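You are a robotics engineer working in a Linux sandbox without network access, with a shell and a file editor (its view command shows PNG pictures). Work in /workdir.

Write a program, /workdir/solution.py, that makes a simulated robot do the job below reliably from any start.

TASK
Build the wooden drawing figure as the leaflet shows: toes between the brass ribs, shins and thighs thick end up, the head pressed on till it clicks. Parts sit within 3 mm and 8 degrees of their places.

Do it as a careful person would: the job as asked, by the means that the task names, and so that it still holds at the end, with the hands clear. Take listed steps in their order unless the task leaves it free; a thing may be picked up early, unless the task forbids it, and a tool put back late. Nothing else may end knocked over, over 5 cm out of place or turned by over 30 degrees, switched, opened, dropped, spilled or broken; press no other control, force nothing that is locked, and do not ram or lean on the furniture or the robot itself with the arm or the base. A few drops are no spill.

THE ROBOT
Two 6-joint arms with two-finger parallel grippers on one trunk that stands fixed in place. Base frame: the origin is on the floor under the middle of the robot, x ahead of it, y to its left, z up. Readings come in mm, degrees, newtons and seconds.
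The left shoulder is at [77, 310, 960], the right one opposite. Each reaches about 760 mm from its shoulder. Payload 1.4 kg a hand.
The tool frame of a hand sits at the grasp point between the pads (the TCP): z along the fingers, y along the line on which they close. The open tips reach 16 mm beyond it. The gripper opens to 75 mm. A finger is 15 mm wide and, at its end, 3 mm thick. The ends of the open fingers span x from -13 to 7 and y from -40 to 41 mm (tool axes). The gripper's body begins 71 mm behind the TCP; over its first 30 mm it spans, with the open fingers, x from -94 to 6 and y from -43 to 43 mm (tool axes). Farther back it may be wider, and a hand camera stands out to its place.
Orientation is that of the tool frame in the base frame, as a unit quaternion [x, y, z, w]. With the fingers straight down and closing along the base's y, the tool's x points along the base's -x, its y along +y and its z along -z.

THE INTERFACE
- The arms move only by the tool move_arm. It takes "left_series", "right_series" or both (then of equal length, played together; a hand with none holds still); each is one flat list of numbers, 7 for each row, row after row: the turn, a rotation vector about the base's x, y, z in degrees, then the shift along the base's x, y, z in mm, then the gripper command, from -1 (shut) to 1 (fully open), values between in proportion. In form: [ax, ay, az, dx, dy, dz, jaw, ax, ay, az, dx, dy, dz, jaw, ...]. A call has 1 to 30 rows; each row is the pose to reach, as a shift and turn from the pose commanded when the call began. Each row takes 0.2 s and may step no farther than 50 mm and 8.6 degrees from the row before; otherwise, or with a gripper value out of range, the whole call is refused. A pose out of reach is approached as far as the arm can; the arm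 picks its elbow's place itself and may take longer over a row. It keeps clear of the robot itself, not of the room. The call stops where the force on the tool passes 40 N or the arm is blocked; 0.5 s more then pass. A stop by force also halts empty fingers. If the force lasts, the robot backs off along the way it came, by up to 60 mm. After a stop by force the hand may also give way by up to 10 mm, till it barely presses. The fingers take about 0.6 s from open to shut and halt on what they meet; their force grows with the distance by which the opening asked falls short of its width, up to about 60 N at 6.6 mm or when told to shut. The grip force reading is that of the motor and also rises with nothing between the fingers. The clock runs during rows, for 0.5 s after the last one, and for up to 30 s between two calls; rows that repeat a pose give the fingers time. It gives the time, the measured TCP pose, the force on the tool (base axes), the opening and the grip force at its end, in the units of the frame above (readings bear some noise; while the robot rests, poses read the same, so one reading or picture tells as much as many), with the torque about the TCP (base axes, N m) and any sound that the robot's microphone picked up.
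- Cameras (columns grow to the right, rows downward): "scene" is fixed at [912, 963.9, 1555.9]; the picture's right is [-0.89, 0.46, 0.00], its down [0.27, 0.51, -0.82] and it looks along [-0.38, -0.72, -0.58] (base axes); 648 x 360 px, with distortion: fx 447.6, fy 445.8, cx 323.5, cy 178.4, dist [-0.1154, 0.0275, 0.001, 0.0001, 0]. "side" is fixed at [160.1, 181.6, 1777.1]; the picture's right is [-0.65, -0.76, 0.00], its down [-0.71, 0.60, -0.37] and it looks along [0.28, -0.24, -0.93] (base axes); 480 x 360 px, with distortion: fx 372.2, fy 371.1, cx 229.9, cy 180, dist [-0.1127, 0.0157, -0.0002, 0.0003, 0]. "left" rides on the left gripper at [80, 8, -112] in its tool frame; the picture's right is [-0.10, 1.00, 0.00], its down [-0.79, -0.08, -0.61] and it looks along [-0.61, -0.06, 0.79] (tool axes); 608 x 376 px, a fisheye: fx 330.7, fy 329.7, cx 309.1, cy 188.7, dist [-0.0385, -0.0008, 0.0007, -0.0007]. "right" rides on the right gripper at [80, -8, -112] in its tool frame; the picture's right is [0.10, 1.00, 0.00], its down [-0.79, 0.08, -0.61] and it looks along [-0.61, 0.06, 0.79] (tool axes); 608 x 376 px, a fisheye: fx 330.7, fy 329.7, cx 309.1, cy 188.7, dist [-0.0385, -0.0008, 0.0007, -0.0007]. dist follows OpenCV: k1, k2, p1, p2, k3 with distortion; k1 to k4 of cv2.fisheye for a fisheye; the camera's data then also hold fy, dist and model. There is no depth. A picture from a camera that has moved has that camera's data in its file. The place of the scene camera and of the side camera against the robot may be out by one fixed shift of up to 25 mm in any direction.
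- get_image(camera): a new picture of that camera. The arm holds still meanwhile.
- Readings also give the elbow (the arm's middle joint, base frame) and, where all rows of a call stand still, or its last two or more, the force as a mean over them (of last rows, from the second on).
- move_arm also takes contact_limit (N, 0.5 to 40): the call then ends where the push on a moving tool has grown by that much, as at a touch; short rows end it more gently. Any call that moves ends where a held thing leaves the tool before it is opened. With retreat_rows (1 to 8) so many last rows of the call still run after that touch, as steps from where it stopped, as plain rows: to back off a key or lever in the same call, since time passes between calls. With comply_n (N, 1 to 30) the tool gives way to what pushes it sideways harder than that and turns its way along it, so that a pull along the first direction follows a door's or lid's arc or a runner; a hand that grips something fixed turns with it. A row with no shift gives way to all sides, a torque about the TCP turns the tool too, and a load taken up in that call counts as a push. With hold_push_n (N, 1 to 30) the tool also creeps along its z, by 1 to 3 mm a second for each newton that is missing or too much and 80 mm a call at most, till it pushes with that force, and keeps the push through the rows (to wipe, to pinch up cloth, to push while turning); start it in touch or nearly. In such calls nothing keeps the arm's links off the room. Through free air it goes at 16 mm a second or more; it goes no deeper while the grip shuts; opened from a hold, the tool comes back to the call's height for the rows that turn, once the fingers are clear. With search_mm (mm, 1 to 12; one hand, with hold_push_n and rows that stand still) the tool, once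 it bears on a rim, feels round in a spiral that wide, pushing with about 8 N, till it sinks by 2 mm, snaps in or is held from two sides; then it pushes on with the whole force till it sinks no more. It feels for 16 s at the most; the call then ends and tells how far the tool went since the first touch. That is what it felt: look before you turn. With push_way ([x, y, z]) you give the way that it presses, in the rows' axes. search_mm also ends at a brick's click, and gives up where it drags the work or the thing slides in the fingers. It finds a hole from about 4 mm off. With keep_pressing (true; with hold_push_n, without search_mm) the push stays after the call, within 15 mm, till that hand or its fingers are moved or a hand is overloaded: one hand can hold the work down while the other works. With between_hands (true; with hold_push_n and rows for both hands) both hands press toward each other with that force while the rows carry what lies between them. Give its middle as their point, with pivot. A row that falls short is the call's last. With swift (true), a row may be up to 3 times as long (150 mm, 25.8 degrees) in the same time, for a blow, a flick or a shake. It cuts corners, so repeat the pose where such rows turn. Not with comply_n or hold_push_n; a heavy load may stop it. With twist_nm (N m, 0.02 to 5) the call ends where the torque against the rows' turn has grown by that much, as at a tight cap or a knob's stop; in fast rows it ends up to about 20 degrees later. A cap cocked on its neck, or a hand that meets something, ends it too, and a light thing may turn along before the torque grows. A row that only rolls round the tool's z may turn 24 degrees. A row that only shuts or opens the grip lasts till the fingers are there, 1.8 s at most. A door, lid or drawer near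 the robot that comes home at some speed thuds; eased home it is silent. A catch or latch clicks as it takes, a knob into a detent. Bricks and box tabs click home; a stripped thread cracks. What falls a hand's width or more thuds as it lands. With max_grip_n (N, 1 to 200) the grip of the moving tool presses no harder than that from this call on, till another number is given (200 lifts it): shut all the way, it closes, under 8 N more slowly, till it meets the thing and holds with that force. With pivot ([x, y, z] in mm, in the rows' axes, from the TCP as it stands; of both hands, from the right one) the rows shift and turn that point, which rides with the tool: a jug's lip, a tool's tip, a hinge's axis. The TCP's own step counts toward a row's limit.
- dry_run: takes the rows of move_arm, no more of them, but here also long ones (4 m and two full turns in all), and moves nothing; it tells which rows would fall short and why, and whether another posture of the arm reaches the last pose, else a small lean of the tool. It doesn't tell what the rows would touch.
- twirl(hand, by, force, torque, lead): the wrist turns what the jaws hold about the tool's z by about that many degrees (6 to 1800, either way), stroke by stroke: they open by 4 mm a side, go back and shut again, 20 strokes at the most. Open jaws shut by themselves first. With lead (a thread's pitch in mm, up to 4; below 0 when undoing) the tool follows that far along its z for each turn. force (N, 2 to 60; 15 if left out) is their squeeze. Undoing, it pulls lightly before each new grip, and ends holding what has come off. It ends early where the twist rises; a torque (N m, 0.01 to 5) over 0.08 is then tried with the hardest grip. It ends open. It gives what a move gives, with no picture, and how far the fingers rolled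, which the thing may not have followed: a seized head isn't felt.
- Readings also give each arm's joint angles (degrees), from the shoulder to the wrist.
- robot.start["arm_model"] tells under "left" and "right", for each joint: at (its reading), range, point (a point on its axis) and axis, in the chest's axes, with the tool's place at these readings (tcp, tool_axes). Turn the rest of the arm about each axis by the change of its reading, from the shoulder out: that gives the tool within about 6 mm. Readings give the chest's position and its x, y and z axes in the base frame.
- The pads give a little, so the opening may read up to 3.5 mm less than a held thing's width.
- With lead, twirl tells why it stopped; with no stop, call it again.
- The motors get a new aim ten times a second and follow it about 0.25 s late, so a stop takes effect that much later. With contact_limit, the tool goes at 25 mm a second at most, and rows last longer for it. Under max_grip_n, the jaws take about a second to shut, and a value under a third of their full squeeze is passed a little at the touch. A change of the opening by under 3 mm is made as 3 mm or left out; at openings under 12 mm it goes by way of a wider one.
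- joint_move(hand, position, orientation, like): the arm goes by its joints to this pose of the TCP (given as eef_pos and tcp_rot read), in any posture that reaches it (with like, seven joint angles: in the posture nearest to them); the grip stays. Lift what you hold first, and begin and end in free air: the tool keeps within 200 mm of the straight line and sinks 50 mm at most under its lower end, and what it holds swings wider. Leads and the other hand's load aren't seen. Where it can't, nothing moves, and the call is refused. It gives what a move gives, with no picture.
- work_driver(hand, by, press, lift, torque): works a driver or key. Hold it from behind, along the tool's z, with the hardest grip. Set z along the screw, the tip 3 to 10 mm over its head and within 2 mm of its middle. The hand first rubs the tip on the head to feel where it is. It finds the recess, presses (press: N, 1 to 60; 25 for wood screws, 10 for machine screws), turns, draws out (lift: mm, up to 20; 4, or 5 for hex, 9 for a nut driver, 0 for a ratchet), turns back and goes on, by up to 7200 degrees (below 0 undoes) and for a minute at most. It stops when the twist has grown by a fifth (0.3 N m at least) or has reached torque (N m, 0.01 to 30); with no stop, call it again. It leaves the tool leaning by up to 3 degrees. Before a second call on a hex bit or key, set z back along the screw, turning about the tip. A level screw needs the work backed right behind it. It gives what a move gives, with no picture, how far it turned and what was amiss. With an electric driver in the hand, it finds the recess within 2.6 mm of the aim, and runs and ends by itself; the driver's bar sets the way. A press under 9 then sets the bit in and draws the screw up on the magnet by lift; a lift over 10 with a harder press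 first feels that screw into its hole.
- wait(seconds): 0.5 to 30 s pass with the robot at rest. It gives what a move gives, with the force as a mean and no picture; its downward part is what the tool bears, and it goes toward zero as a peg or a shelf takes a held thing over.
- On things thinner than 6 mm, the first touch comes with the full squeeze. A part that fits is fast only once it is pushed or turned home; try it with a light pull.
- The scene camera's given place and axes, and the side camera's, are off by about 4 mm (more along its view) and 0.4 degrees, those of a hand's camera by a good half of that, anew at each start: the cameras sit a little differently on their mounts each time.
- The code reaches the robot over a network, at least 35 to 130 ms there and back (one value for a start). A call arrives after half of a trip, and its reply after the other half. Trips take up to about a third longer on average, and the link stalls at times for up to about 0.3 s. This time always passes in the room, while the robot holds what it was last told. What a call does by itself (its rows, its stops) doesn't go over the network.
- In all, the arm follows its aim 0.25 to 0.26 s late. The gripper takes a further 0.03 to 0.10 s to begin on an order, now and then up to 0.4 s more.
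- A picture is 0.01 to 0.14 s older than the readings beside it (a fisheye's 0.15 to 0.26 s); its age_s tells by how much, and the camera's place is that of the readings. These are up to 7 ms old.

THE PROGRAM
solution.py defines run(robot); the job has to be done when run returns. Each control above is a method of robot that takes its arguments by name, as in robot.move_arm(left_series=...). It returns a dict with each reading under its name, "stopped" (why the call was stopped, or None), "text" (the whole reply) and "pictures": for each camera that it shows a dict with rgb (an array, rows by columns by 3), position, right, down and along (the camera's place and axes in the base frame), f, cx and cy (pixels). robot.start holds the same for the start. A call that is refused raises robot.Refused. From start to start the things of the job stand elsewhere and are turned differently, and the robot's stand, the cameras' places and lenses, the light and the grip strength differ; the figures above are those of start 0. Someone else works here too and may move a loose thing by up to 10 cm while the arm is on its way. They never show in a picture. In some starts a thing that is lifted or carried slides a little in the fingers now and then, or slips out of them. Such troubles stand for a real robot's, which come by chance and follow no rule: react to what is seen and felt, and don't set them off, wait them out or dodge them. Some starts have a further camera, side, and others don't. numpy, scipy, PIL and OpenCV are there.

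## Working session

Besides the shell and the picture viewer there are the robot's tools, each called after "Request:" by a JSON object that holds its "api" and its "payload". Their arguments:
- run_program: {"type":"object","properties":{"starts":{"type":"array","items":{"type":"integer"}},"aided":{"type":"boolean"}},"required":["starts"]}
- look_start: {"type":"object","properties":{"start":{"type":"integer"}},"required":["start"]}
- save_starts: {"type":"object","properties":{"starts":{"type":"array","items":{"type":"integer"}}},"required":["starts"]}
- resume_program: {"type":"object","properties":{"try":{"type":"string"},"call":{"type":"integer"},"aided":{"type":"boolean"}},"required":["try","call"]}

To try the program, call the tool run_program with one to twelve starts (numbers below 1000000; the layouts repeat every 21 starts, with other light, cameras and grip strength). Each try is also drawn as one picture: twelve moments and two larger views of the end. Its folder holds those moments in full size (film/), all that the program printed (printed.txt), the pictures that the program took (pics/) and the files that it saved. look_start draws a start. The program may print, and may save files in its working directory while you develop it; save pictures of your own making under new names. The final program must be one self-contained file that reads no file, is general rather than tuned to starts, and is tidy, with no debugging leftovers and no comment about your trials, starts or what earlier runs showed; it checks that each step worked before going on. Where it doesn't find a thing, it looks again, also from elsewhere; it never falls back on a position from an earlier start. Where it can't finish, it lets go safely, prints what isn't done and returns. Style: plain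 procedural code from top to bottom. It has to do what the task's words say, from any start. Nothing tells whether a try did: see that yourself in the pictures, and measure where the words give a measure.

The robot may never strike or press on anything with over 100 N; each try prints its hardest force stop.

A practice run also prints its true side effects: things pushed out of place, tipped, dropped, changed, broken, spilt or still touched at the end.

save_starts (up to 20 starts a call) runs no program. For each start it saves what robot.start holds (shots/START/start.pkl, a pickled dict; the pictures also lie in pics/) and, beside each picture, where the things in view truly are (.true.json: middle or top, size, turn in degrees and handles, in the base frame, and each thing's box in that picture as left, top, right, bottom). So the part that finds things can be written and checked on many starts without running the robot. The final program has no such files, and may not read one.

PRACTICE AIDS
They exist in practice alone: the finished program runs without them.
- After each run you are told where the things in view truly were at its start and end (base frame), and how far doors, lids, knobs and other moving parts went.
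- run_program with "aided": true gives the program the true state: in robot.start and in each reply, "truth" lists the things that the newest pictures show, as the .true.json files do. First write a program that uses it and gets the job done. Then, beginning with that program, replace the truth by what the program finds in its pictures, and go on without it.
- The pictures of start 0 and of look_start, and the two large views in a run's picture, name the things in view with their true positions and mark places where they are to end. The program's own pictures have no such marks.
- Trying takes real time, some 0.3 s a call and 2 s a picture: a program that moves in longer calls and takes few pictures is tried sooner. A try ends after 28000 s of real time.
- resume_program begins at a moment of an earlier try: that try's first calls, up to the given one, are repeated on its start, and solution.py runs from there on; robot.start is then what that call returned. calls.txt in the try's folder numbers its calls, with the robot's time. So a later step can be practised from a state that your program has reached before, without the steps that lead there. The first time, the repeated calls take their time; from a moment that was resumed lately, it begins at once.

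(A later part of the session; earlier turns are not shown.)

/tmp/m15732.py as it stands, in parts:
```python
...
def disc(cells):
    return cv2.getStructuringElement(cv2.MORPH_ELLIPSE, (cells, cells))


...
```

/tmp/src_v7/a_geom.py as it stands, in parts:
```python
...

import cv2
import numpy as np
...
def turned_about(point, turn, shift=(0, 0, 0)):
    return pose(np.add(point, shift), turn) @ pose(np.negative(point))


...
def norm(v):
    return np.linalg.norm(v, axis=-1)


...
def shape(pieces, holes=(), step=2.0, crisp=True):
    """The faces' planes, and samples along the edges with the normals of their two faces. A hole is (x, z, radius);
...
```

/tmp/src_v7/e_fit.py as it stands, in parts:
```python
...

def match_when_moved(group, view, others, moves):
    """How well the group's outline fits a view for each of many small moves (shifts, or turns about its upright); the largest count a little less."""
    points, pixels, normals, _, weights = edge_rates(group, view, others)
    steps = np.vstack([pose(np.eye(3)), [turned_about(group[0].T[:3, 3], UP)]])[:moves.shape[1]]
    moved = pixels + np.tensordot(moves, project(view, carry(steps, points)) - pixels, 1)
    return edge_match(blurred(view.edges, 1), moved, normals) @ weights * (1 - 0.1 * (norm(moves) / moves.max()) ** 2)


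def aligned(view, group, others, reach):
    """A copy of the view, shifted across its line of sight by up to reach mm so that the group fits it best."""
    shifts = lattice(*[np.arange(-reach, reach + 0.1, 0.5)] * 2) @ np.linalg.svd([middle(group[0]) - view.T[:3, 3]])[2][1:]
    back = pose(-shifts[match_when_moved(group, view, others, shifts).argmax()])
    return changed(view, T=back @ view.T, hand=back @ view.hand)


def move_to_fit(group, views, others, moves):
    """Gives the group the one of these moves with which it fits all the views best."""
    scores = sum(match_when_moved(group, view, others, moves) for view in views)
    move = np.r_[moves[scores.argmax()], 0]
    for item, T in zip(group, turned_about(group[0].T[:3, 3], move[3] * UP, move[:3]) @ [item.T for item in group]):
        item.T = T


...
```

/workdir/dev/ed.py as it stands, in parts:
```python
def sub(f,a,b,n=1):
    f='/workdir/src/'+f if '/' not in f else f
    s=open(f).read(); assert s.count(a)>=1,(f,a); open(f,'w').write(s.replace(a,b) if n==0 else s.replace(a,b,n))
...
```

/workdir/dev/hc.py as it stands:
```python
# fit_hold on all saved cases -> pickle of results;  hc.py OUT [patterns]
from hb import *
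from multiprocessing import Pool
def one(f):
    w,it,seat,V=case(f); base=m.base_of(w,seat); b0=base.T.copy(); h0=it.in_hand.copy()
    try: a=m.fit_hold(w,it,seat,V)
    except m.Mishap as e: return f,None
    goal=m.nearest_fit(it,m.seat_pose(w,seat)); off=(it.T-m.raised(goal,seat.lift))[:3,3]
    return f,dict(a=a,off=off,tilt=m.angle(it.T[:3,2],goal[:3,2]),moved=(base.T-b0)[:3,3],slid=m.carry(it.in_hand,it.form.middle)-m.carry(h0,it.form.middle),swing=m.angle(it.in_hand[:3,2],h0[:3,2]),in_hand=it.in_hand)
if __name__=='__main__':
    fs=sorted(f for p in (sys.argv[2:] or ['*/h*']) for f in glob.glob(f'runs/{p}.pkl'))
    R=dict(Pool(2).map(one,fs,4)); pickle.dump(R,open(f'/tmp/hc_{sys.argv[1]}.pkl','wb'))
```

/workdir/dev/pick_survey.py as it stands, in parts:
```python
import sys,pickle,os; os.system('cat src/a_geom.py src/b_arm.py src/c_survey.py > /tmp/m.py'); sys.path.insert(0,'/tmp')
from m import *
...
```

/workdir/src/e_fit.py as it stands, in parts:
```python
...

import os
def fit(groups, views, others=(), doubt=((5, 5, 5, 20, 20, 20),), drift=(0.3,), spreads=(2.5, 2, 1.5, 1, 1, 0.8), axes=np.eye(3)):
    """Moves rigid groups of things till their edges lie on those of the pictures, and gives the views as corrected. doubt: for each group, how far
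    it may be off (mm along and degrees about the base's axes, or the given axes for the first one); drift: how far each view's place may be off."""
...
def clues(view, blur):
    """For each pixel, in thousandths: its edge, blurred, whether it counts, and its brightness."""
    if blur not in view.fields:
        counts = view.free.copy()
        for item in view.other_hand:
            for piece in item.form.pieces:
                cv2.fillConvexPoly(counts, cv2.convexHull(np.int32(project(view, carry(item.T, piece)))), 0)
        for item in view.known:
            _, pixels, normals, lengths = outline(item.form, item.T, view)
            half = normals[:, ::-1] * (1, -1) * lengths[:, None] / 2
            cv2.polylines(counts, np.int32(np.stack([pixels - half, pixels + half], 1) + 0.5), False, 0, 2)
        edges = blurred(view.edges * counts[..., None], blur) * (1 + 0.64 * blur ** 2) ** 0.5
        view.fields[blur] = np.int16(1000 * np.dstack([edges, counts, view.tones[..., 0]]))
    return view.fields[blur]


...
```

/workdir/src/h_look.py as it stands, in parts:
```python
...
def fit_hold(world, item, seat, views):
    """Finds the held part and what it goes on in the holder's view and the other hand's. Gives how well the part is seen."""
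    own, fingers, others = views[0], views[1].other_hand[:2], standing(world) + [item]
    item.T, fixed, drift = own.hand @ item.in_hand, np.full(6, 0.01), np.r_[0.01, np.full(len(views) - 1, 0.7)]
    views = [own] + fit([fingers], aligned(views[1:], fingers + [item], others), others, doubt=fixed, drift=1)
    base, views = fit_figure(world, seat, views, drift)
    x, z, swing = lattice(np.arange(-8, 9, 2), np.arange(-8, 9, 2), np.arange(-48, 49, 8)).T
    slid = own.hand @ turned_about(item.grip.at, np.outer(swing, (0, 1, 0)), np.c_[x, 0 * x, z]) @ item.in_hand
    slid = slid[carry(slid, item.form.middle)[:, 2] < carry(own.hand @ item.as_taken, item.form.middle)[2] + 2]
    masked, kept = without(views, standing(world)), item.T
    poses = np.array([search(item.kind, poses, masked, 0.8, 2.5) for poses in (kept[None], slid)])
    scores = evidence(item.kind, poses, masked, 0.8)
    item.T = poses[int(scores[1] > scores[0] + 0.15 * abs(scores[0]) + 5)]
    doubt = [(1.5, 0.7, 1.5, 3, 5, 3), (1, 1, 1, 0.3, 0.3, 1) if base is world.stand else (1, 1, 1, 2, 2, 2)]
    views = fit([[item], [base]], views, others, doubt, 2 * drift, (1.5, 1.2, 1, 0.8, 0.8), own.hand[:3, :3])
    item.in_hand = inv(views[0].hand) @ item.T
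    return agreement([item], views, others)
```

```bash
cd /workdir; python3 dev/hd.py base a3f -d
```

```text
n 572 lost 3 a 0.547 a<.4: 18 on 255 rms 1.59 med 0.91 >2: 30 >3: 7 swing>10: 16 moved>4: 28 slid>2.5: 29
n 572 lost 3 a 0.546 a<.4: 20 on 256 rms 1.69 med 0.88 >2: 34 >3: 10 swing>10: 17 moved>4: 17 slid>2.5: 37
029_start0/h0115_foot      a 0.54 tilt  1.1 swing  2.1 off [-2.8 -1.2 11.5] moved [ 2.2  2.6 -1.6] slid [ 0.9  0.3 -0.1]
                           a 0.53 tilt  1.2 swing  2.2 off [-2.3  1.8 12. ] moved [-0.4 -0.3 -2.3] slid [ 1.   0.1 -0.2]
029_start0/h0132_foot      a 0.49 tilt  2.6 swing  2.9 off [ -0.9  -2.6 -15.1] moved [-1.9  1.1  2.6] slid [ 1.2 -0.2 -0.3]
                           a 0.48 tilt  2.3 swing  2.6 off [ -1.3  -4.7 -12.6] moved [-1.9  1.9 -0.2] slid [ 0.4 -0.2  1.2]
029_start2/h0199_foot      a 0.63 tilt  3.1 swing  3.0 off [ 2.1 -4.4 16.3] moved [-1.   0.6  0.1] slid [ 0.1  0.3 -1.6]
                           a 0.64 tilt  3.3 swing  3.2 off [-0.  -4.  16.2] moved [-1.1  0.6  0.2] slid [ 0.   0.4 -1.4]
029_start2/h0343_shin      a 0.51 tilt  1.5 swing  1.2 off [-1.2 -0.5 -9.3] moved [ 0.9 -1.4  0. ] slid [-1.4  0.3 -1.2]
                           a 0.50 tilt  2.0 swing  1.7 off [ 0.4 -0.8 -9.1] moved [-1.7 -0.6 -0. ] slid [-1.4  0.3 -1.3]
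029_start2/h0535_thigh     a 0.65 tilt  0.5 swing  0.7 off [ 0.8  0.4 -5.6] moved [-0.7 -1.6 -2.6] slid [ 0.1 -0.1 -0.1]
                           a 0.65 tilt  0.3 swing  0.2 off [-0.   0.5 -8.1] moved [-2.4 -0.7 -0.2] slid [ 0.1 -0.  -0.2]
029_start2/h0636_ball      a 0.55 tilt  6.4 swing  5.3 off [-1.6 -2.4 12.1] moved [-2.   2.8 -1.7] slid [-0.6  0.7  1.2]
                           a 0.44 tilt  9.6 swing  8.5 off [-3.5  1.7 11.5] moved [-2.2  1.9 -0.9] slid [ 0.5  0.8 -0.4]
029_start2/h0691_ball      a 0.52 tilt  0.6 swing  0.6 off [ 0.1  0.4 10.5] moved [ 0.1  2.3 -0.2] slid [-1.1  0.3 -0.1]
                           a 0.51 tilt  1.2 swing  0.6 off [-2.2  1.2 11.4] moved [-0.9  1.9 -0.8] slid [-0.9  0.2 -0.4]
029_start2/h0710_ball      a 0.42 tilt  2.1 swing  2.3 off [ 5.4  1.5 -9.8] moved [-4.4 -1.1  2.3] slid [-0.4 -0.2  1. ]
                           a 0.38 tilt  3.1 swing  3.5 off [-0.5  0.8 -7.3] moved [ 0.6  0.2 -0.4] slid [ 0.4 -0.3  0.2]
029_start2/h0728_ball      a 0.50 tilt  3.5 swing  2.6 off [-4.5 -4.2 -1.8] moved [ 3.1  1.1 -1.9] slid [ 0.8  0.1 -1.4]
                           a 0.51 tilt  2.2 swing  1.3 off [-4.3 -2.7 -1.6] moved [ 3.6  1.5 -2.2] slid [ 0.3  0.3 -0.7]
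029_start5/h0412_ball      a 0.62 tilt  1.8 swing  1.7 off [-2.4  0.9 13.5] moved [-1.8  0.4 -1.5] slid [ 0.4 -0.  -1. ]
                           a 0.56 tilt 10.2 swing 10.2 off [-1.3  0.4 14.5] moved [-2.   0.6 -1.4] slid [-0.1 -0.3 -1.9]
029_start7/h0148_foot      a 0.59 tilt  1.7 swing  1.0 off [-6.  -1.6  8.4] moved [-0.1 -1.3  0.3] slid [-1.5  0.  -0.1]
                           a 0.40 tilt  2.1 swing  1.5 off [-6.1 -1.   6.7] moved [-0.5 -1.1 -0.7] slid [0.7 0.2 1.6]
029_start7/h0192_foot      a 0.53 tilt  4.6 swing  4.6 off [ -0.8  -2.1 -11.8] moved [ 3.4  2.3 -0.4] slid [-1.5 -0.1  2.4]
                           a 0.55 tilt  3.3 swing  3.3 off [ -0.9  -0.9 -13.7] moved [-1.4  0.6  1.4] slid [ 0.4  0.2 -0.3]
029_start7/h0266_foot      a 0.62 tilt  0.9 swing  1.5 off [ 1.8  3.  15.2] moved [-0.9 -1.8 -1.4] slid [1.2 0.3 0.3]
                           a 0.55 tilt  3.2 swing  3.4 off [ 2.8  6.2 15.2] moved [ 1.2 -0.1 -1.3] slid [0.  1.4 1.5]
029_start7/h0284_foot      a 0.57 tilt  0.9 swing  0.8 off [-0.8 -0.2 -6.9] moved [-0.4  1.  -0.3] slid [ 0.2 -0.2 -0.3]
                           a 0.57 tilt  3.3 swing  3.2 off [-0.1  1.5 -7.5] moved [0.  1.8 0.3] slid [ 0.2  0.4 -0.3]
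029_start7/h0524_ball      a 0.53 tilt  1.7 swing  2.3 off [-2.   0.9 17.5] moved [-0.4 -1.  -1.4] slid [ 1.3  0.  -3.4]
                           a 0.54 tilt  1.3 swing  1.8 off [-0.2  1.9 17.5] moved [-0.6 -1.5 -1.5] slid [ 0.7 -0.1 -2.6]
029_start7/h0545_ball      a 0.46 tilt  1.9 swing  2.0 off [ -0.6  -0.  -13.4] moved [-0.6 -0.4  1.9] slid [ 0.3 -0.3 -0.3]
                           a 0.29 tilt  6.6 swing  6.3 off [ -6.4  -3.7 -12.6] moved [-0.9 -0.5  1.9] slid [ 4.  -0.8 -5.7]
029_start7/h0604_thigh     a 0.63 tilt  0.6 swing  0.4 off [ -0.6   0.4 -10. ] moved [1.  0.4 0.3] slid [ 0.3  0.2 -0.4]
                           a 0.62 tilt  1.5 swing  1.6 off [  1.    1.1 -10.2] moved [ 0.5 -1.2  0.7] slid [ 0.  -0.5 -0.1]
034_start1/h0425_ball      a 0.59 tilt  5.1 swing  4.5 off [ 1.3  0.7 16.6] moved [-0.9 -1.8  1.7] slid [-0.   0.1 -0.6]
                           a 0.59 tilt  4.9 swing  4.4 off [ 1.5  2.  17.7] moved [-1.1 -4.   0.6] slid [ 0.3 -0.1 -1.2]
034_start1/h0477_thigh     a 0.55 tilt  4.3 swing  3.9 off [-1.9  0.8 15. ] moved [ 0.4 -0.  -1.7] slid [-0.7  1.   1.3]
                           a 0.63 tilt  2.1 swing  2.0 off [-0.4 -0.6 13.8] moved [-0.3  0.3 -0.4] slid [-0.2  0.   0.5]
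034_start17/h0376_ball     a 0.45 tilt 12.6 swing 12.9 off [-3.6  0.7 16.8] moved [ 2.1 -1.2 -2.1] slid [ 0.7 -1.4  0.1]
                           a 0.49 tilt  1.5 swing  1.8 off [-1.9  0.3 17.4] moved [ 2.3 -0.3 -1.7] slid [ 0.2 -0.2 -1.1]
034_start17/h0590_thigh    a 0.59 tilt  0.7 swing  0.5 off [ -1.2  -0.8 -11.5] moved [ 1.1 -0.2  0.2] slid [-0.1  0.5  0.2]
                           a 0.59 tilt  0.6 swing  0.5 off [ -0.1   0.5 -11.9] moved [-0.2 -0.7  0.6] slid [ 0.2  0.3 -0.2]
034_start17/h0683_ball     a 0.43 tilt  5.8 swing  6.0 off [-2.  -0.1 17.3] moved [-0.5 -0.6 -2.7] slid [ 0.7  0.4 -2.7]
                           a 0.26 tilt  3.6 swing  4.2 off [-7.1 -1.1 13.2] moved [-0.6 -0.8 -0.3] slid [ 5.6  0.6 -5.5]
034_start17/h0696_ball     a 0.43 tilt 24.3 swing 24.7 off [-5.8 -1.1 13.8] moved [ 1.7 -0.3  0.3] slid [-1.2 -0.7 -2.8]
                           a 0.40 tilt 18.1 swing 18.3 off [-5.6 -2.2 14.1] moved [ 0.3 -0.6  0.7] slid [-0.7 -1.1 -4.2]
034_start17/h0706_ball     a 0.27 tilt  3.6 swing  3.6 off [-0.4 -5.9 14.7] moved [-2.2  4.2 -1.5] slid [-0.2 -0.3  0.9]
                           a 0.28 tilt  4.6 swing  4.6 off [ 1.3  0.1 13. ] moved [-1.   0.9  1. ] slid [ 0.5  0.1 -0.2]
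034_start4/h0287_shin      a 0.56 tilt  1.0 swing  0.9 off [ -0.9  -0.7 -10.4] moved [ 0.   1.5 -0.8] slid [ 0.3 -0.1 -1. ]
                           a 0.56 tilt  1.1 swing  1.0 off [ -1.1  -0.1 -12. ] moved [0.6 1.3 0.9] slid [ 0.2  0.4 -0.9]
034_start4/h0457_ball      a 0.57 tilt  3.6 swing  3.5 off [-1.5 -0.3 15.2] moved [ 0.9 -0.1 -0.2] slid [-1.   0.2 -0.6]
                           a 0.56 tilt  2.3 swing  2.6 off [-0.4  1.6 16. ] moved [ 1.   0.4 -1.2] slid [-1.1  0.1 -0.5]
034_start4/h0655_ball      a 0.47 tilt  1.1 swing  1.1 off [ -1.9  -1.6 -10.6] moved [-0.4  1.8  2.7] slid [ 0.7  0.5 -1.1]
                           a 0.46 tilt  7.3 swing  7.3 off [-1.5  1.2 -8.7] moved [-1.4  0.4 -0.1] slid [0.8 1.2 0.2]
034_start4/h0693_ball      a 0.47 tilt 41.9 swing 42.0 off [-0.1 -2.3 11.1] moved [4.3 1.9 1. ] slid [ 0.2 -0.4  1.2]
                           a 0.30 tilt 37.5 swing 37.5 off [-7.5 -5.2 12.9] moved [2.2 1.3 0.5] slid [-0.8 -2.4 -0.7]
034_start4/h1098_head      a 0.56 tilt  8.0 swing  8.0 off [0.8 0.  3.2] moved [-0.9 -0.5  1.3] slid [ 0.5 -0.4 -2.7]
                           a 0.52 tilt  2.0 swing  2.0 off [ 0.3 -0.8  3.1] moved [-1.2 -1.3  1.5] slid [ 0.3 -0.3 -2.7]
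034_start6/h0390_ball      a 0.60 tilt  2.2 swing  2.7 off [-2.1  0.3 12.3] moved [-2.   2.5 -2.1] slid [-0.1  0.1 -1. ]
                           a 0.54 tilt  2.2 swing  2.7 off [-4.1  2.8 10.7] moved [-0.3  0.2 -0.3] slid [ 0.1  0.  -1.5]
034_start6/h0701_ball      a 0.52 tilt  2.7 swing  2.7 off [  0.4  -0.4 -10.6] moved [-1.   0.   1.1] slid [ 0.1 -0.3  0.1]
                           a 0.51 tilt  1.6 swing  1.7 off [ -0.8  -1.2 -10.8] moved [-1.3  1.2  1.6] slid [ 0.6 -0.2 -0.9]
036_start12/h0477_shin     a 0.63 tilt  2.8 swing  2.1 off [ -0.4  -0.5 -11.7] moved [ 1.3  2.1 -0.3] slid [-0.  -0.3 -0.1]
                           a 0.62 tilt  1.7 swing  1.1 off [ -0.9   0.7 -10. ] moved [ 2.5  0.8 -1.9] slid [-0.3 -0.6  0.3]
036_start12/h0699_thigh    a 0.61 tilt  1.7 swing  1.5 off [-0.8 -0.1 14.9] moved [ 1.   1.7 -1.6] slid [-1.2  0.2 -1.9]
                           a 0.60 tilt  1.7 swing  1.5 off [-0.4  0.1 13.1] moved [1.  1.  0.2] slid [-1.4  0.3 -1.6]
036_start12/h0812_ball     a 0.42 tilt 47.4 swing 47.0 off [-0.2 -2.3 19.1] moved [3.1 1.1 0.9] slid [-0.  -0.4 -1.1]
                           a 0.42 tilt 46.9 swing 46.5 off [-1.6 -2.4 17.9] moved [2.6 1.4 0.6] slid [ 1.8 -1.1 -3.4]
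036_start12/h0833_ball     a 0.35 tilt  3.4 swing  2.8 off [-1.5  0.8 12.9] moved [ 2.6 -0.1  0.9] slid [-0.1  2.1  0.4]
                           a 0.35 tilt  3.1 swing  2.5 off [ 0.1  1.5 13.3] moved [ 0.2 -0.3  0.5] slid [ 0.2  2.2 -0.1]
036_start12/h0847_ball     a 0.34 tilt  1.3 swing  1.2 off [-3.2  0.8 -5.4] moved [ 1.  -0.8 -2.4] slid [-0.4 -0.3  0.2]
                           a 0.33 tilt  3.1 swing  3.0 off [ 1.7  1.1 -6.5] moved [-3.7 -0.8 -1.3] slid [-0.2 -0.2 -0.2]
036_start13/h0245_foot     a 0.62 tilt  1.0 swing  1.0 off [-1.6 -2.8 17.2] moved [-1.2  1.   0.6] slid [ 0.7  0.3 -0.9]
                           a 0.60 tilt  1.2 swing  1.4 off [ 0.4 -2.5 17.4] moved [-0.2  2.   0.6] slid [ 0.5  0.2 -0.7]
036_start13/h0443_shin     a 0.57 tilt  4.3 swing  4.4 off [ 0.7 -1.9 -7.5] moved [ 3.9 -0.8 -1.9] slid [-0.1 -0.4  0. ]
                           a 0.57 tilt  3.6 swing  3.7 off [ 0.9 -2.  -9.8] moved [ 3.3 -0.2  0.2] slid [-0.  -0.6 -0.1]
036_start13/h0541_ball     a 0.53 tilt  2.8 swing  3.7 off [ 2.4 -1.1 16.6] moved [-1.8  2.3 -1.4] slid [ 0.6  0.5 -0.8]
                           a 0.58 tilt  2.5 swing  2.7 off [ 4.5 -1.3 16.5] moved [-1.2  2.9 -1.7] slid [-0.4 -0.3  0.8]
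036_start13/h0600_ball     a 0.56 tilt  7.6 swing  6.9 off [-1.6  4.3  9.1] moved [-2.8  0.9 -0.2] slid [-0.5  1.1  2.1]
                           a 0.57 tilt  8.6 swing  7.8 off [-2.6  4.8 11.1] moved [-1.3  0.2 -1.9] slid [0.  1.  1.1]
036_start13/h0615_ball     a 0.44 tilt  1.0 swing  1.1 off [ 0.5  0.4 -8.9] moved [ 3.4 -2.1  0.4] slid [ 0.5 -0.  -0.8]
                           a 0.45 tilt  0.9 swing  0.9 off [ 0.5  1.  -7.2] moved [ 4.4  0.4 -1.6] slid [ 0.1 -0.  -0.3]
036_start13/h0662_thigh    a 0.60 tilt  1.3 swing  0.9 off [ 0.8  0.3 16.4] moved [-2.1  0.3 -2.2] slid [-1.9 -0.6 -1.8]
                           a 0.61 tilt  1.5 swing  1.1 off [ 0.6  0.2 13.8] moved [-1.8  1.7  0.5] slid [-2.   0.6 -1.7]
036_start13/h0677_thigh    a 0.64 tilt  0.7 swing  0.9 off [ -1.2   0.6 -12.7] moved [2.3 1.4 2.4] slid [0.  1.  0.2]
                           a 0.63 tilt  0.5 swing  0.6 off [  0.4   1.2 -10.1] moved [ 0.4 -0.1 -0. ] slid [-0.   1.1  0.2]
036_start13/h0823_ball     a 0.52 tilt  2.4 swing  2.0 off [-0.8  2.3 13.4] moved [-0.7 -1.7 -0.7] slid [ 0.7  0.7 -2.1]
                           a 0.58 tilt  2.7 swing  3.0 off [ 0.3  1.2 13.8] moved [-0.2 -2.1 -0.7] slid [-0.1 -0.4 -1.5]
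036_start13/h0838_ball     a 0.48 tilt  5.9 swing  6.0 off [ -1.3  -1.1 -10.6] moved [-1.2 -0.9 -0.5] slid [-0.2 -1.2 -0.3]
                           a 0.46 tilt  8.0 swing  8.2 off [ 3.  -1.4 -9.7] moved [ 0.6 -0.  -1.6] slid [-2.9 -1.3  4.1]
036_start13/h0937_pelvis   a 0.58 tilt  0.4 swing  0.1 off [  0.2   0.2 -10.3] moved [-0.3 -2.2  1.4] slid [ 0.1 -0.1 -0.2]
                           a 0.58 tilt  0.4 swing  0.2 off [-0.4 -0.2 -8.9] moved [ 0.1 -2.5  0. ] slid [ 0.1 -0.1 -0.2]
036_start13/h1145_arm      a 0.49 tilt  1.8 swing  1.9 off [-7.5 -0.5 11.9] moved [-0.3 -1.6  1.1] slid [-2.7 -1.9  1. ]
                           a 0.48 tilt  1.0 swing  1.1 off [-1.2 -0.3 10.9] moved [-0.1 -0.6  1.6] slid [-2.5 -2.3  0.3]
036_start15/h0444_ball     a 0.51 tilt  0.4 swing  0.2 off [-1.6 -0.5 -9.8] moved [ 0.6 -0.4  0. ] slid [ 0.2  0.3 -0.2]
                           a 0.52 tilt  0.6 swing  0.4 off [ -0.4   0.4 -11.4] moved [-0.7 -1.2  1.5] slid [ 0.1  0.1 -0.1]
036_start15/h0773_ball     a 0.51 tilt  3.8 swing  3.7 off [ 0.3  1.3 -7.7] moved [-0.   0.   0.5] slid [ 0.4 -0.2 -0.2]
                           a 0.51 tilt  4.8 swing  4.6 off [ 1.2 -0.1 -7.9] moved [-0.4  0.6  0.7] slid [ 0.3 -0.2 -0.2]
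036_start2/h0234_foot      a 0.63 tilt  2.5 swing  2.2 off [-0.7 -1.8 15.1] moved [-0.6  0.3  0.2] slid [ 0.6  0.2 -1. ]
                           a 0.63 tilt  2.6 swing  2.3 off [ 0.9 -2.8 15.4] moved [-0.6  0.2  0.1] slid [ 0.6  0.2 -1.3]
036_start2/h0472_ball      a 0.54 tilt 10.0 swing 10.0 off [  0.7   1.3 -13.1] moved [-0.4  1.   3.5] slid [0.4 0.2 1. ]
                           a 0.50 tilt 10.8 swing 10.8 off [ -1.4   2.  -12. ] moved [0.6 0.4 2.5] slid [ 0.9 -0.7  0.4]
036_start8/h0226_foot      a 0.66 tilt  1.9 swing  2.1 off [-1.7 -0.6 13.5] moved [ 0.8 -1.1  0.5] slid [-0.5  0.  -0.2]
                           a 0.67 tilt  1.8 swing  1.8 off [-1.2  0.8 14. ] moved [ 0.8 -1.1  0.4] slid [-0.1  0.2 -0.4]
037_start0/h0299_shin      a 0.55 tilt  3.2 swing  1.4 off [ 3.2 -6.6 -2.9] moved [-0.4 -0.3 -0.4] slid [-1.  -0.1  1.4]
                           a 0.48 tilt  6.3 swing  4.5 off [ 2.  -6.8 -4.1] moved [ 1.  -0.6  0.9] slid [-0.4  0.1  0.2]
037_start0/h0315_shin      a 0.45 tilt  5.2 swing  5.3 off [  0.2  -2.  -11. ] moved [ 0.4 -0.9 -0.2] slid [-0.4  0.3  0.3]
                           a 0.46 tilt  4.5 swing  4.7 off [ -0.1  -3.2 -12.5] moved [ 0.8 -1.3  1.3] slid [-0.4  0.4  0.3]
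037_start0/h0484_ball      a 0.57 tilt  2.8 swing  2.9 off [ 2.4  1.4 14.5] moved [-0.5  2.3 -1.1] slid [-0.8  0.6  0.9]
                           a 0.57 tilt  2.5 swing  2.6 off [ 1.9 -0.7 14.4] moved [-0.6  4.4 -0.9] slid [-0.9  0.5  0.9]
037_start0/h0605_thigh     a 0.64 tilt  1.7 swing  2.0 off [-0.4 -5.9 18.9] moved [ 1.3  4.5 -1.8] slid [ 0.  -0.2  1. ]
                           a 0.65 tilt  1.5 swing  1.8 off [ 0.2 -4.5 18.7] moved [ 0.8  2.8 -1.5] slid [-0.  -0.2  1. ]
037_start0/h1113_arm       a 0.47 tilt  0.5 swing  1.0 off [ 0.1  4.3 13.7] moved [-0.   0.9  0.4] slid [-2.   0.2  1.6]
                           a 0.46 tilt  1.0 swing  1.4 off [-0.2  1.8 14.1] moved [0.2 0.7 0.4] slid [-1.8 -0.1  0.7]
037_start0/h1161_arm       a 0.53 tilt  1.2 swing  1.3 off [-0.1  1.3 14.7] moved [-0.  -0.9 -0.4] slid [0.2 1.  0.6]
                           a 0.52 tilt  0.2 swing  0.3 off [-0.6 -2.1 14.2] moved [ 0.8 -0.5  0. ] slid [-0.1  0.2  0.8]
037_start10/h0291_shin     a 0.67 tilt  0.7 swing  0.6 off [-3.  -4.4 11.5] moved [ 1.3  3.9 -0.5] slid [-0.8 -0.2  0.8]
                           a 0.65 tilt  1.0 swing  0.6 off [-3.6 -3.1 10.5] moved [0.8 2.1 0.3] slid [-0.7 -0.1  0.8]
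037_start10/h0311_shin     a 0.54 tilt 11.6 swing 12.8 off [-3.8 -1.9 -5.8] moved [-1.2 -1.2 -0.4] slid [ 0.5  0.4 -1.5]
                           a 0.54 tilt  5.1 swing  6.2 off [-2.5 -0.9 -5.8] moved [-1.4 -0.7 -0.4] slid [ 1.3  0.  -3.4]
037_start10/h0341_shin     a 0.48 tilt  0.5 swing  0.6 off [ 2.7 -0.1 -9.3] moved [-1.1  0.5 -1.6] slid [ 1.2 -0.3 -1.6]
                           a 0.48 tilt  1.4 swing  1.4 off [ -0.6   0.3 -12.6] moved [-0.3  0.6  1.8] slid [ 0.9 -0.2 -1.2]
037_start10/h0465_ball     a 0.39 tilt  8.6 swing  8.4 off [ 2.8 -0.3 -9.7] moved [-0.5 -0.5  1.4] slid [-0.9 -1.4 -0.4]
                           a 0.45 tilt  8.9 swing  8.7 off [-0.1 -0.5 -9.2] moved [-2.2 -1.4  0.9] slid [ 0.4 -0.1 -2.2]
037_start10/h0509_ball     a 0.43 tilt  1.8 swing  2.4 off [-0.2  1.5 17. ] moved [-1.7  3.4 -0.6] slid [-0.7  0.3 -4. ]
                           a 0.52 tilt  1.9 swing  2.5 off [-1.9  2.1 15.5] moved [-1.4  0.8  0.7] slid [-1.5  0.1 -2.6]
037_start10/h0628_thigh    a 0.61 tilt  2.1 swing  1.9 off [ 1.2 -0.4 11.4] moved [-1.5  2.9 -2.2] slid [0.3 0.  0.1]
                           a 0.60 tilt  1.3 swing  1.3 off [ 0.4 -1.7  9.6] moved [-1.4  0.3  0.1] slid [-1.  -0.9  1.6]
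037_start10/h0685_ball     a 0.55 tilt  2.5 swing  3.1 off [ 1.8 -3.8 10.9] moved [-1.2  3.  -0.2] slid [-1.5 -0.6 -0.3]
                           a 0.55 tilt  2.6 swing  3.3 off [ 2.1 -2.3 10.5] moved [ 0.1  2.  -0.1] slid [-2.1 -0.4  0.6]
037_start10/h0758_ball     a 0.39 tilt  1.0 swing  0.9 off [-1.2 -0.2 -9.7] moved [-0.4  2.9  3.7] slid [ 0.9  0.2 -1.3]
                           a 0.40 tilt  0.7 swing  0.6 off [-0.6 -0.5 -7.2] moved [0.6 2.  1. ] slid [ 0.5  0.2 -0.8]
037_start10/h0900_waist    a 0.34 tilt  5.4 swing  5.4 off [-3.4  0.  17.2] moved [ 4.7 -2.1 -3.1] slid [-0.5 -0.9 -0.2]
                           a 0.41 tilt  3.1 swing  3.1 off [ 0.2 -1.9 15.4] moved [-0.9  0.7 -1.4] slid [-0.3  1.  -0. ]
037_start10/h0928_waist    a 0.49 tilt 32.4 swing 32.5 off [ -0.5 -14.4  17. ] moved [-5.4  3.7  0.3] slid [ 3.5  1.9 -7.8]
                           a 0.52 tilt 32.1 swing 32.3 off [ 0.9 -9.9 15.6] moved [-6.3  0.1  1.5] slid [ 2.6  2.2 -6.5]
037_start10/h0939_waist    a 0.57 tilt  0.8 swing  0.7 off [-0.6  0.5 12.9] moved [ 0.8 -1.7  0.9] slid [ 0.1  0.3 -0.3]
                           a 0.59 tilt  1.0 swing  0.9 off [ 0.5  2.7 13.1] moved [-0.2 -3.5  1. ] slid [-0.2  0.4  0.1]
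037_start10/h0965_waist    a 0.37 tilt  3.3 swing  3.1 off [-2.1 -2.7 16. ] moved [-0.3  1.  -2.4] slid [-0.2  0.6  0.9]
                           a 0.54 tilt 32.1 swing 32.1 off [-2.1 -5.3 17.5] moved [-0.9 -0.8 -1.4] slid [-0.9  0.  -0.2]
037_start10/h1040_waist    a 0.49 tilt  1.0 swing  1.1 off [  0.4  -0.2 -14.3] moved [-0.4  0.5  3.5] slid [-0.   0.2 -0.1]
                           a 0.46 tilt  2.1 swing  2.4 off [  3.6   1.1 -11.8] moved [-2.5 -1.   1.1] slid [-0.7 -0.1  0.6]
037_start10/h1354_arm      a 0.48 tilt  0.8 swing  1.1 off [ 2.5  0.3 17.7] moved [-0.2  0.5  0.3] slid [-3.5  0.4 -0.1]
                           a 0.49 tilt  0.4 swing  0.4 off [ 3.5 -1.  17.7] moved [0.1 1.6 0.5] slid [-3.5  0.   0.3]
037_start7/h0298_shin      a 0.41 tilt  1.9 swing  2.2 off [-0.9  2.1 17.8] moved [ 0.2 -1.2 -2.1] slid [ 1.8 -0.2 -0.5]
                           a 0.57 tilt  2.8 swing  2.5 off [-1.9  2.3 19.5] moved [ 1.1 -0.5 -1.3] slid [-0.6 -0.8 -1.4]
037_start7/h0315_shin      a 0.43 tilt  2.6 swing  2.6 off [ 0.3  0.3 -6.9] moved [ 1.   1.5 -1.4] slid [1.3 0.1 0.7]
                           a 0.58 tilt  4.1 swing  4.2 off [-0.5  0.1 -5. ] moved [0.3 2.  1.3] slid [-2.2 -0.4 -2. ]
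037_start7/h0678_ball      a 0.36 tilt  7.1 swing  7.5 off [ 0.2 -8.5 12.5] moved [-4.2  6.7 -1.7] slid [ 1.5  0.1 -0.3]
                           a 0.35 tilt  5.9 swing  6.2 off [ 0.5 -7.1 10.5] moved [-2.3 -0.8 -0.1] slid [-1.9 -1.7  5.1]
037_start7/h0701_ball      a 0.45 tilt 22.1 swing 22.1 off [ 4.9 -3.9 17.9] moved [ 3.2 -9.2  1.9] slid [-7.1 -0.   8.3]
                           a 0.30 tilt  4.0 swing  3.9 off [ 1.1  3.7 17.4] moved [ 1.  -3.1 -0.2] slid [-0.1  0.7 -0.2]
037_start9/h0512_ball      a 0.51 tilt  1.8 swing  1.5 off [-0.3 -1.3 -8.6] moved [-0.1 -0.8  0.6] slid [ 1.2 -0.3 -1.6]
                           a 0.52 tilt  2.8 swing  2.6 off [ 0.6 -0.1 -7.8] moved [ 0.5  0.3 -0.7] slid [ 0.2 -0.4 -0.1]
037_start9/h0572_ball      a 0.41 tilt  1.1 swing  0.7 off [ 0.5  0.2 -9.5] moved [-0.3  0.9  0.6] slid [ 0.3 -0.  -0.3]
                           a 0.37 tilt 16.0 swing 16.4 off [ -1.1   1.5 -10.3] moved [-0.2  0.7  0.3] slid [ 1.1 -0.   0.7]
037_start9/h0616_thigh     a 0.67 tilt  4.0 swing  3.8 off [-2.3  3.  15.6] moved [ 0.2  1.6 -4.9] slid [-1.6 -0.1 -1.1]
                           a 0.69 tilt  1.4 swing  1.2 off [-2.3  2.7 14. ] moved [-0.1  1.6 -3.2] slid [-1.6  0.7 -1.5]
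037_start9/h0633_thigh     a 0.63 tilt  0.3 swing  0.1 off [  0.6   1.1 -13.4] moved [ 0.1 -0.7  1.8] slid [ 0.   0.1 -0.3]
                           a 0.66 tilt  2.8 swing  2.6 off [ -0.2  -0.  -14.2] moved [-0.3 -0.7  2.8] slid [ 0.   1.  -0.6]
037_start9/h1244_arm       a 0.39 tilt  1.0 swing  0.4 off [-1.7  3.1 13.4] moved [ 0.5 -1.3  1.2] slid [-1.4 -0.4 -0.5]
                           a 0.41 tilt  2.2 swing  1.5 off [-1.   2.2 12.3] moved [ 0.5 -1.2  1.3] slid [-1.  -0.9  0.2]
```

```bash
cd /workdir; cp /tmp/src_v7/*.py src/; rm -rf /tmp/src_x; cp -r src /tmp/src_x; python3 - <<'E'
import sys; sys.path.insert(0,'dev')
from ed import *
X='/tmp/src_x/'
sub(X+'a_geom.py','import cv2','import os\nE=lambda k,d: float(os.environ.get(k,d))\nimport cv2')
sub(X+'e_fit.py','def match_when_moved(group, view, others, moves):','def match_when_moved(group, view, others, moves, pen=0.1):')
sub(X+'e_fit.py','(1 - 0.1 * (norm(moves) / moves.max()) ** 2)','(1 - pen * (norm(moves) / moves.max()) ** 2 if pen==0.1 else 1/(1+pen*(norm(moves) / moves.max()) ** 2))')
sub(X+'e_fit.py','match_when_moved(group, view, others, shifts).argmax()','match_when_moved(group, view, others, shifts, E("PA",0.1)).argmax()')
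sub(X+'e_fit.py','match_when_moved(group, view, others, moves) for view','match_when_moved(group, view, others, moves, E("PF",0.1) if moves.shape[1]==3 else 0.1) for view')
sub(X+'e_fit.py','''        for item in view.known:''','''        if E("DIL",0) and view.other_hand:
            counts = cv2.erode(counts, disc(int(E("DIL",0))))
        for item in view.known:''')
sub(X+'h_look.py','''    masked, kept =''','''    if E("SL",0):
        shifts = np.c_[x, 0 * x, z]
        way = shifts @ own.hand[:3, :3].T
        slid = (own.hand @ turned_about(item.grip.at, np.outer(swing, (0, 1, 0)), shifts) @ item.as_taken)[(norm(way[:, :2]) < 3) & (way[:, 2] < 2)]
    masked, kept =''')
E
grep -n "def disc" -A3 src/*.py; sed -i 's/Pool(2)/Pool(int(os.environ.get("NP",2)))/' dev/hc.py
cat > /tmp/bg.sh <<'E'
cd /workdir; export SRC=/tmp/src_x NP=1 OMP_NUM_THREADS=1
sleep 240
SL=1 nice -n 19 python3 dev/hc.py sl
SL=1 DIL=2 nice -n 19 python3 dev/hc.py sl_d2
SL=1 DIL=2 PA=0.7 nice -n 19 python3 dev/hc.py sl_d2_pa
SL=1 DIL=2 PA=0.7 PF=0.4 nice -n 19 python3 dev/hc.py sl_d2_pa_pf
E
SRC=/tmp/src_x SL=1 DIL=2 PA=0.7 PF=0.4 python3 dev/hc.py test '037_start7/h06*' && python3 dev/hd.py base test -l; sh dev/mk.sh; (setsid nohup sh /tmp/bg.sh > /tmp/bg.log 2>&1 &)
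```

```text
src/f_find.py:117:def disc(cells):
src/f_find.py-118-    return cv2.getStructuringElement(cv2.MORPH_ELLIPSE, (cells, cells))
src/f_find.py-119-
src/f_find.py-120-
n 4 lost 0 a 0.447 a<.4: 2 on 1 rms 0.90 med 0.90 >2: 0 >3: 0 swing>10: 1 moved>4: 1 slid>2.5: 1
n 4 lost 0 a 0.493 a<.4: 1 on 1 rms 0.90 med 0.90 >2: 0 >3: 0 swing>10: 0 moved>4: 1 slid>2.5: 0
037_start7/h0663_ball      a 0.29 tilt 19.8 swing 19.6 off [-8.4  1.5 16. ] moved [1.1 2.1 0.1] slid [ 5.7 -0.2 -6.3]
                           a 0.48 tilt  3.2 swing  3.3 off [ 0.5 -3.7 13.5] moved [0.8 2.1 0.3] slid [ 0.8 -0.5 -0.4]
037_start7/h0678_ball      a 0.36 tilt  7.1 swing  7.5 off [ 0.2 -8.5 12.5] moved [-4.2  6.7 -1.7] slid [ 1.5  0.1 -0.3]
                           a 0.35 tilt  4.2 swing  4.5 off [ 0.2 -9.  11.9] moved [-3.9  6.  -1.8] slid [ 1.1 -0.8  1.1]
```

```bash
cd /workdir; pkill -f /tmp/bg.sh; pkill -x sleep; cat > /tmp/bg.sh <<'E'
cd /workdir; export SRC=/tmp/src_x NP=1 OMP_NUM_THREADS=1
sleep 240
SL=1 nice -n 19 python3 dev/hc.py sl
SL=1 DIL=5 nice -n 19 python3 dev/hc.py sl_d5
SL=1 DIL=5 PA=0.7 nice -n 19 python3 dev/hc.py sl_d5_pa
SL=1 DIL=3 PA=0.7 PF=0.4 nice -n 19 python3 dev/hc.py sl_d3_pa_pf
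E
(setsid nohup sh /tmp/bg.sh > /tmp/bg.log 2>&1 &)
```

```text
(no output)
```

Request:
{"api": "run_program", "payload": {"starts": [11,14,18,19,20]}}

```text
start 11: the program ran to its end; ended at 1727 s after 938 calls; force stops 0; side effects: none; picture: runs/038_start11/film.png
truly, at the start (base frame, mm): figure stand middle [482.0, -18.0, 817.0], turned 14.0 degrees; wooden foot middle [284.0, -4.0, 738.0], turned 73.0 degrees; wooden foot middle [382.0, 102.0, 747.0], turned 168.0 degrees; wooden shin middle [368.0, 197.0, 759.0], turned 70.0 degrees; wooden shin middle [446.0, 304.0, 759.0], turned -85.0 degrees; small joint ball middle [291.0, 316.0, 736.0], turned 56.0 degrees; small joint ball middle [512.0, 101.0, 745.0], turned 156.0 degrees; wooden thigh middle [525.0, 190.0, 766.0], turned -85.0 degrees; wooden thigh middle [381.0, 238.0, 766.0], turned -85.0 degrees; small joint ball middle [386.0, 382.0, 736.0], turned 5.0 degrees; small joint ball middle [262.0, 258.0, 736.0], turned 14.0 degrees; wooden pelvis middle [378.0, -245.0, 790.0], turned -163.0 degrees; large waist ball middle [276.0, -272.0, 738.0], turned 163.0 degrees; wooden chest middle [414.0, -487.0, 759.0], turned 161.0 degrees; wooden arm middle [501.0, -318.0, 811.0], turned -89.0 degrees; wooden arm middle [499.0, -264.0, 811.0], turned 91.0 degrees
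truly, at the end (base frame, mm): figure stand middle [482.0, -18.0, 817.0], turned 14.0 degrees; wooden foot middle [468.0, -35.0, 756.0], turned 14.0 degrees; wooden foot middle [382.0, 102.0, 747.0], turned 168.0 degrees; wooden shin middle [368.0, 197.0, 759.0], turned 70.0 degrees; wooden shin middle [446.0, 304.0, 759.0], turned -85.0 degrees; small joint ball middle [291.0, 316.0, 736.0], turned 56.0 degrees; small joint ball middle [512.0, 101.0, 745.0], turned 156.0 degrees; wooden thigh middle [525.0, 190.0, 766.0], turned -85.0 degrees; wooden thigh middle [381.0, 238.0, 766.0], turned -85.0 degrees; small joint ball middle [386.0, 382.0, 736.0], turned 5.0 degrees; small joint ball middle [262.0, 258.0, 736.0], turned 14.0 degrees; wooden pelvis middle [378.0, -245.0, 790.0], turned -163.0 degrees; large waist ball middle [276.0, -272.0, 738.0], turned 163.0 degrees; wooden chest middle [414.0, -487.0, 759.0], turned 161.0 degrees; wooden arm middle [501.0, -318.0, 811.0], turned -89.0 degrees; wooden arm middle [499.0, -264.0, 811.0], turned 91.0 degrees
Setback: the foot isn't where it was
Setback: the foot isn't where it was
Setback: the foot isn't where it was
Setback: the foot isn't where it was
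Setback: the foot isn't where it was
Setback: no foot is to be seen
Setback: the foot isn't where it was
Setback: the foot isn't where it was
Setback: the foot isn't where it was
Not done: foot, shin, shin, ball, ball, thigh, thigh, ball, ball, pelvis, waist, chest, arm, arm, head not in place.

start 14: the program ran to its end; ended at 2571 s after 1119 calls; force stops 0; side effects: none; picture: runs/038_start14/film.png
truly, at the start (base frame, mm): figure stand middle [467.0, 22.0, 817.0], turned -89.0 degrees; wooden foot middle [434.0, 377.0, 747.0], turned 114.0 degrees; wooden foot middle [601.0, 117.0, 738.0], turned 4.0 degrees; wooden shin middle [410.0, 235.0, 759.0], turned -90.0 degrees; wooden shin middle [480.0, 355.0, 759.0], turned -90.0 degrees; small joint ball middle [332.0, 259.0, 736.0], turned 117.0 degrees; small joint ball middle [381.0, 388.0, 745.0], turned 99.0 degrees; wooden thigh middle [537.0, 237.0, 766.0], turned -11.0 degrees; wooden thigh middle [410.0, 295.0, 766.0], turned -90.0 degrees; small joint ball middle [328.0, 159.0, 736.0], turned 113.0 degrees; small joint ball middle [340.0, 61.0, 736.0], turned -128.0 degrees; wooden pelvis middle [331.0, -196.0, 781.0], turned -146.0 degrees; large waist ball middle [584.0, -438.0, 738.0], turned -104.0 degrees; wooden chest middle [463.0, -428.0, 759.0], turned -164.0 degrees; wooden arm middle [540.0, -282.0, 811.0], turned -90.0 degrees; wooden arm middle [540.0, -228.0, 811.0], turned 90.0 degrees
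truly, at the end (base frame, mm): figure stand middle [467.0, 22.0, 817.0], turned -89.0 degrees; wooden foot middle [453.0, 3.0, 756.0], turned -89.0 degrees; wooden foot middle [453.0, 40.0, 756.0], turned -90.0 degrees; wooden shin middle [467.0, 40.0, 784.0], turned -164.0 degrees; wooden shin middle [467.0, 4.0, 784.0], turned -58.0 degrees; small joint ball middle [467.0, 4.0, 878.0], turned 174.0 degrees; small joint ball middle [466.0, 40.0, 878.0], turned 108.0 degrees; wooden thigh middle [467.0, 41.0, 845.0], turned -63.0 degrees; wooden thigh middle [466.0, 4.0, 845.0], turned -117.0 degrees; small joint ball middle [468.0, 3.0, 811.0], turned 105.0 degrees; small joint ball middle [466.0, 40.0, 811.0], turned -107.0 degrees; wooden pelvis middle [467.0, 22.0, 935.0], turned -89.0 degrees; large waist ball middle [468.0, 21.0, 920.0], turned -56.0 degrees; wooden chest middle [467.0, 21.0, 957.0], turned -89.0 degrees; wooden arm middle [468.0, -27.0, 916.0], turned -89.0 degrees; wooden arm middle [467.0, 70.0, 916.0], turned 91.0 degrees
Setback: the left arm finds no free way
Setback: the left arm finds no free way
Setback: the left arm finds no free way
The figure is built.

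start 18: the program ran to its end; ended at 2981 s after 1335 calls; force stops 0; side effects: none; picture: runs/038_start18/film.png
truly, at the start (base frame, mm): figure stand middle [542.0, 196.0, 817.0], turned 77.0 degrees; wooden foot middle [426.0, 578.0, 738.0], turned 128.0 degrees; wooden foot middle [603.0, 628.0, 738.0], turned 134.0 degrees; wooden shin middle [460.0, 385.0, 759.0], turned -90.0 degrees; wooden shin middle [531.0, 469.0, 759.0], turned 52.0 degrees; small joint ball middle [367.0, 299.0, 736.0], turned 159.0 degrees; small joint ball middle [586.0, 324.0, 745.0], turned 42.0 degrees; wooden thigh middle [600.0, 385.0, 766.0], turned -90.0 degrees; wooden thigh middle [460.0, 445.0, 766.0], turned -90.0 degrees; small joint ball middle [403.0, 228.0, 736.0], turned 40.0 degrees; small joint ball middle [672.0, 176.0, 736.0], turned 7.0 degrees; wooden pelvis middle [397.0, 129.0, 781.0], turned 68.0 degrees; large waist ball middle [532.0, -256.0, 738.0], turned 112.0 degrees; wooden chest middle [504.0, -23.0, 768.0], turned 107.0 degrees; wooden arm middle [594.0, -125.0, 811.0], turned -94.0 degrees; wooden arm middle [597.0, -70.0, 811.0], turned 86.0 degrees
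truly, at the end (base frame, mm): figure stand middle [542.0, 196.0, 817.0], turned 77.0 degrees; wooden foot middle [560.0, 210.0, 756.0], turned 76.0 degrees; wooden foot middle [552.0, 175.0, 756.0], turned 76.0 degrees; wooden shin middle [547.0, 213.0, 784.0], turned -76.0 degrees; wooden shin middle [538.0, 178.0, 784.0], turned 79.0 degrees; small joint ball middle [538.0, 178.0, 811.0], turned -107.0 degrees; small joint ball middle [546.0, 214.0, 811.0], turned 4.0 degrees; wooden thigh middle [546.0, 213.0, 845.0], turned -169.0 degrees; wooden thigh middle [539.0, 178.0, 845.0], turned -152.0 degrees; small joint ball middle [545.0, 213.0, 878.0], turned -13.0 degrees; wooden pelvis middle [541.0, 195.0, 935.0], turned 77.0 degrees; large waist ball middle [540.0, 195.0, 920.0], turned 63.0 degrees; wooden chest middle [541.0, 195.0, 957.0], turned -103.0 degrees; wooden arm middle [530.0, 148.0, 916.0], turned -103.0 degrees; wooden arm middle [551.0, 242.0, 916.0], turned 77.0 degrees; wooden head middle [541.0, 195.0, 1005.0], turned -149.0 degrees
Setback: the ball isn't where it was
Setback: the arm binds in this grip
Setback: the left arm finds no free way
The figure is built.

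start 19: the program ran to its end; ended at 2922 s after 1432 calls; force stops 0; side effects: fig chest on the floor; picture: runs/038_start19/film.png
truly, at the start (base frame, mm): figure stand middle [475.0, 68.0, 817.0], turned -22.0 degrees; wooden foot middle [480.0, 206.0, 747.0], turned -164.0 degrees; wooden foot middle [367.0, 225.0, 738.0], turned -149.0 degrees; wooden shin middle [460.0, 285.0, 759.0], turned -90.0 degrees; wooden shin middle [543.0, 393.0, 759.0], turned -151.0 degrees; small joint ball middle [724.0, 96.0, 736.0], turned -57.0 degrees; small joint ball middle [417.0, 477.0, 736.0], turned -64.0 degrees; wooden thigh middle [621.0, 274.0, 766.0], turned 179.0 degrees; wooden thigh middle [448.0, 349.0, 766.0], turned 8.0 degrees; small joint ball middle [479.0, 477.0, 736.0], turned 51.0 degrees; small joint ball middle [586.0, 368.0, 745.0], turned 38.0 degrees; wooden pelvis middle [660.0, 136.0, 781.0], turned -83.0 degrees; large waist ball middle [583.0, -347.0, 738.0], turned -76.0 degrees; wooden chest middle [401.0, -241.0, 759.0], turned -51.0 degrees; wooden arm middle [590.0, -233.0, 811.0], turned -90.0 degrees; wooden arm middle [590.0, -178.0, 811.0], turned 90.0 degrees
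truly, at the end (base frame, mm): figure stand middle [475.0, 68.0, 817.0], turned -22.0 degrees; wooden foot middle [487.0, 49.0, 756.0], turned -22.0 degrees; wooden foot middle [454.0, 63.0, 756.0], turned -24.0 degrees; wooden shin middle [459.0, 75.0, 784.0], turned -143.0 degrees; wooden shin middle [492.0, 62.0, 784.0], turned 27.0 degrees; small joint ball middle [492.0, 61.0, 811.0], turned -117.0 degrees; wooden thigh middle [491.0, 61.0, 845.0], turned 158.0 degrees; wooden thigh middle [458.0, 75.0, 845.0], turned -72.0 degrees; small joint ball middle [458.0, 75.0, 878.0], turned 2.0 degrees; small joint ball middle [458.0, 76.0, 811.0], turned -21.0 degrees; wooden pelvis middle [475.0, 68.0, 935.0], turned -22.0 degrees; large waist ball middle [474.0, 68.0, 920.0], turned -7.0 degrees; wooden chest middle [180.0, 413.0, 16.0], turned 6.0 degrees; wooden arm middle [590.0, -233.0, 811.0], turned -90.0 degrees; wooden arm middle [590.0, -178.0, 811.0], turned 90.0 degrees; wooden head middle [387.0, 251.0, 748.0], turned 0.0 degrees
Setback: the right arm was stopped
Setback: the hand met something beside the ball
Setback: the left arm finds no free way
Setback: the chest isn't seen in the hand
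Setback: the chest isn't seen in the hand
Setback: no grip gets a chest to its place
Setback: the right arm was stopped
Setback: no chest is to be seen
Setback: no chest is to be seen
Setback: no chest is to be seen
Setback: no chest is to be seen
Setback: no chest is to be seen
Not done: chest, arm, arm, head not in place.

start 20: the program ran to its end; ended at 2723 s after 1194 calls; force stops 0; side effects: none; picture: runs/038_start20/film.png
truly, at the start (base frame, mm): figure stand middle [505.0, 33.0, 817.0], turned -84.0 degrees; wooden foot middle [434.0, 122.0, 739.0], turned 86.0 degrees; wooden foot middle [601.0, 320.0, 744.0], turned -137.0 degrees; wooden shin middle [425.0, 220.0, 759.0], turned -104.0 degrees; wooden shin middle [487.0, 370.0, 759.0], turned 32.0 degrees; small joint ball middle [608.0, -7.0, 736.0], turned 162.0 degrees; small joint ball middle [350.0, 76.0, 736.0], turned -27.0 degrees; wooden thigh middle [550.0, 235.0, 766.0], turned -90.0 degrees; wooden thigh middle [410.0, 295.0, 766.0], turned -90.0 degrees; small joint ball middle [381.0, 31.0, 736.0], turned -171.0 degrees; small joint ball middle [576.0, 414.0, 736.0], turned 12.0 degrees; wooden pelvis middle [336.0, -313.0, 781.0], turned 134.0 degrees; large waist ball middle [444.0, -291.0, 747.0], turned 60.0 degrees; wooden chest middle [559.0, -400.0, 759.0], turned 165.0 degrees; wooden arm middle [540.0, -283.0, 811.0], turned -90.0 degrees; wooden arm middle [540.0, -228.0, 811.0], turned 90.0 degrees
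truly, at the end (base frame, mm): figure stand middle [505.0, 33.0, 817.0], turned -84.0 degrees; wooden foot middle [494.0, 14.0, 756.0], turned -84.0 degrees; wooden foot middle [490.0, 50.0, 756.0], turned -85.0 degrees; wooden shin middle [504.0, 51.0, 784.0], turned -172.0 degrees; wooden shin middle [508.0, 15.0, 784.0], turned 62.0 degrees; small joint ball middle [507.0, 16.0, 878.0], turned 160.0 degrees; small joint ball middle [504.0, 51.0, 811.0], turned -94.0 degrees; wooden thigh middle [507.0, 15.0, 845.0], turned 164.0 degrees; wooden thigh middle [504.0, 50.0, 845.0], turned -55.0 degrees; small joint ball middle [507.0, 15.0, 811.0], turned -179.0 degrees; small joint ball middle [503.0, 51.0, 878.0], turned -31.0 degrees; wooden pelvis middle [506.0, 34.0, 935.0], turned 96.0 degrees; large waist ball middle [506.0, 33.0, 920.0], turned 169.0 degrees; wooden chest middle [506.0, 33.0, 957.0], turned -83.0 degrees; wooden arm middle [511.0, -15.0, 916.0], turned -83.0 degrees; wooden arm middle [499.0, 81.0, 916.0], turned 97.0 degrees
Setback: no grip gets a foot to its place
Setback: the right arm finds no free way
Setback: the right arm finds no free way
The figure is built.
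```

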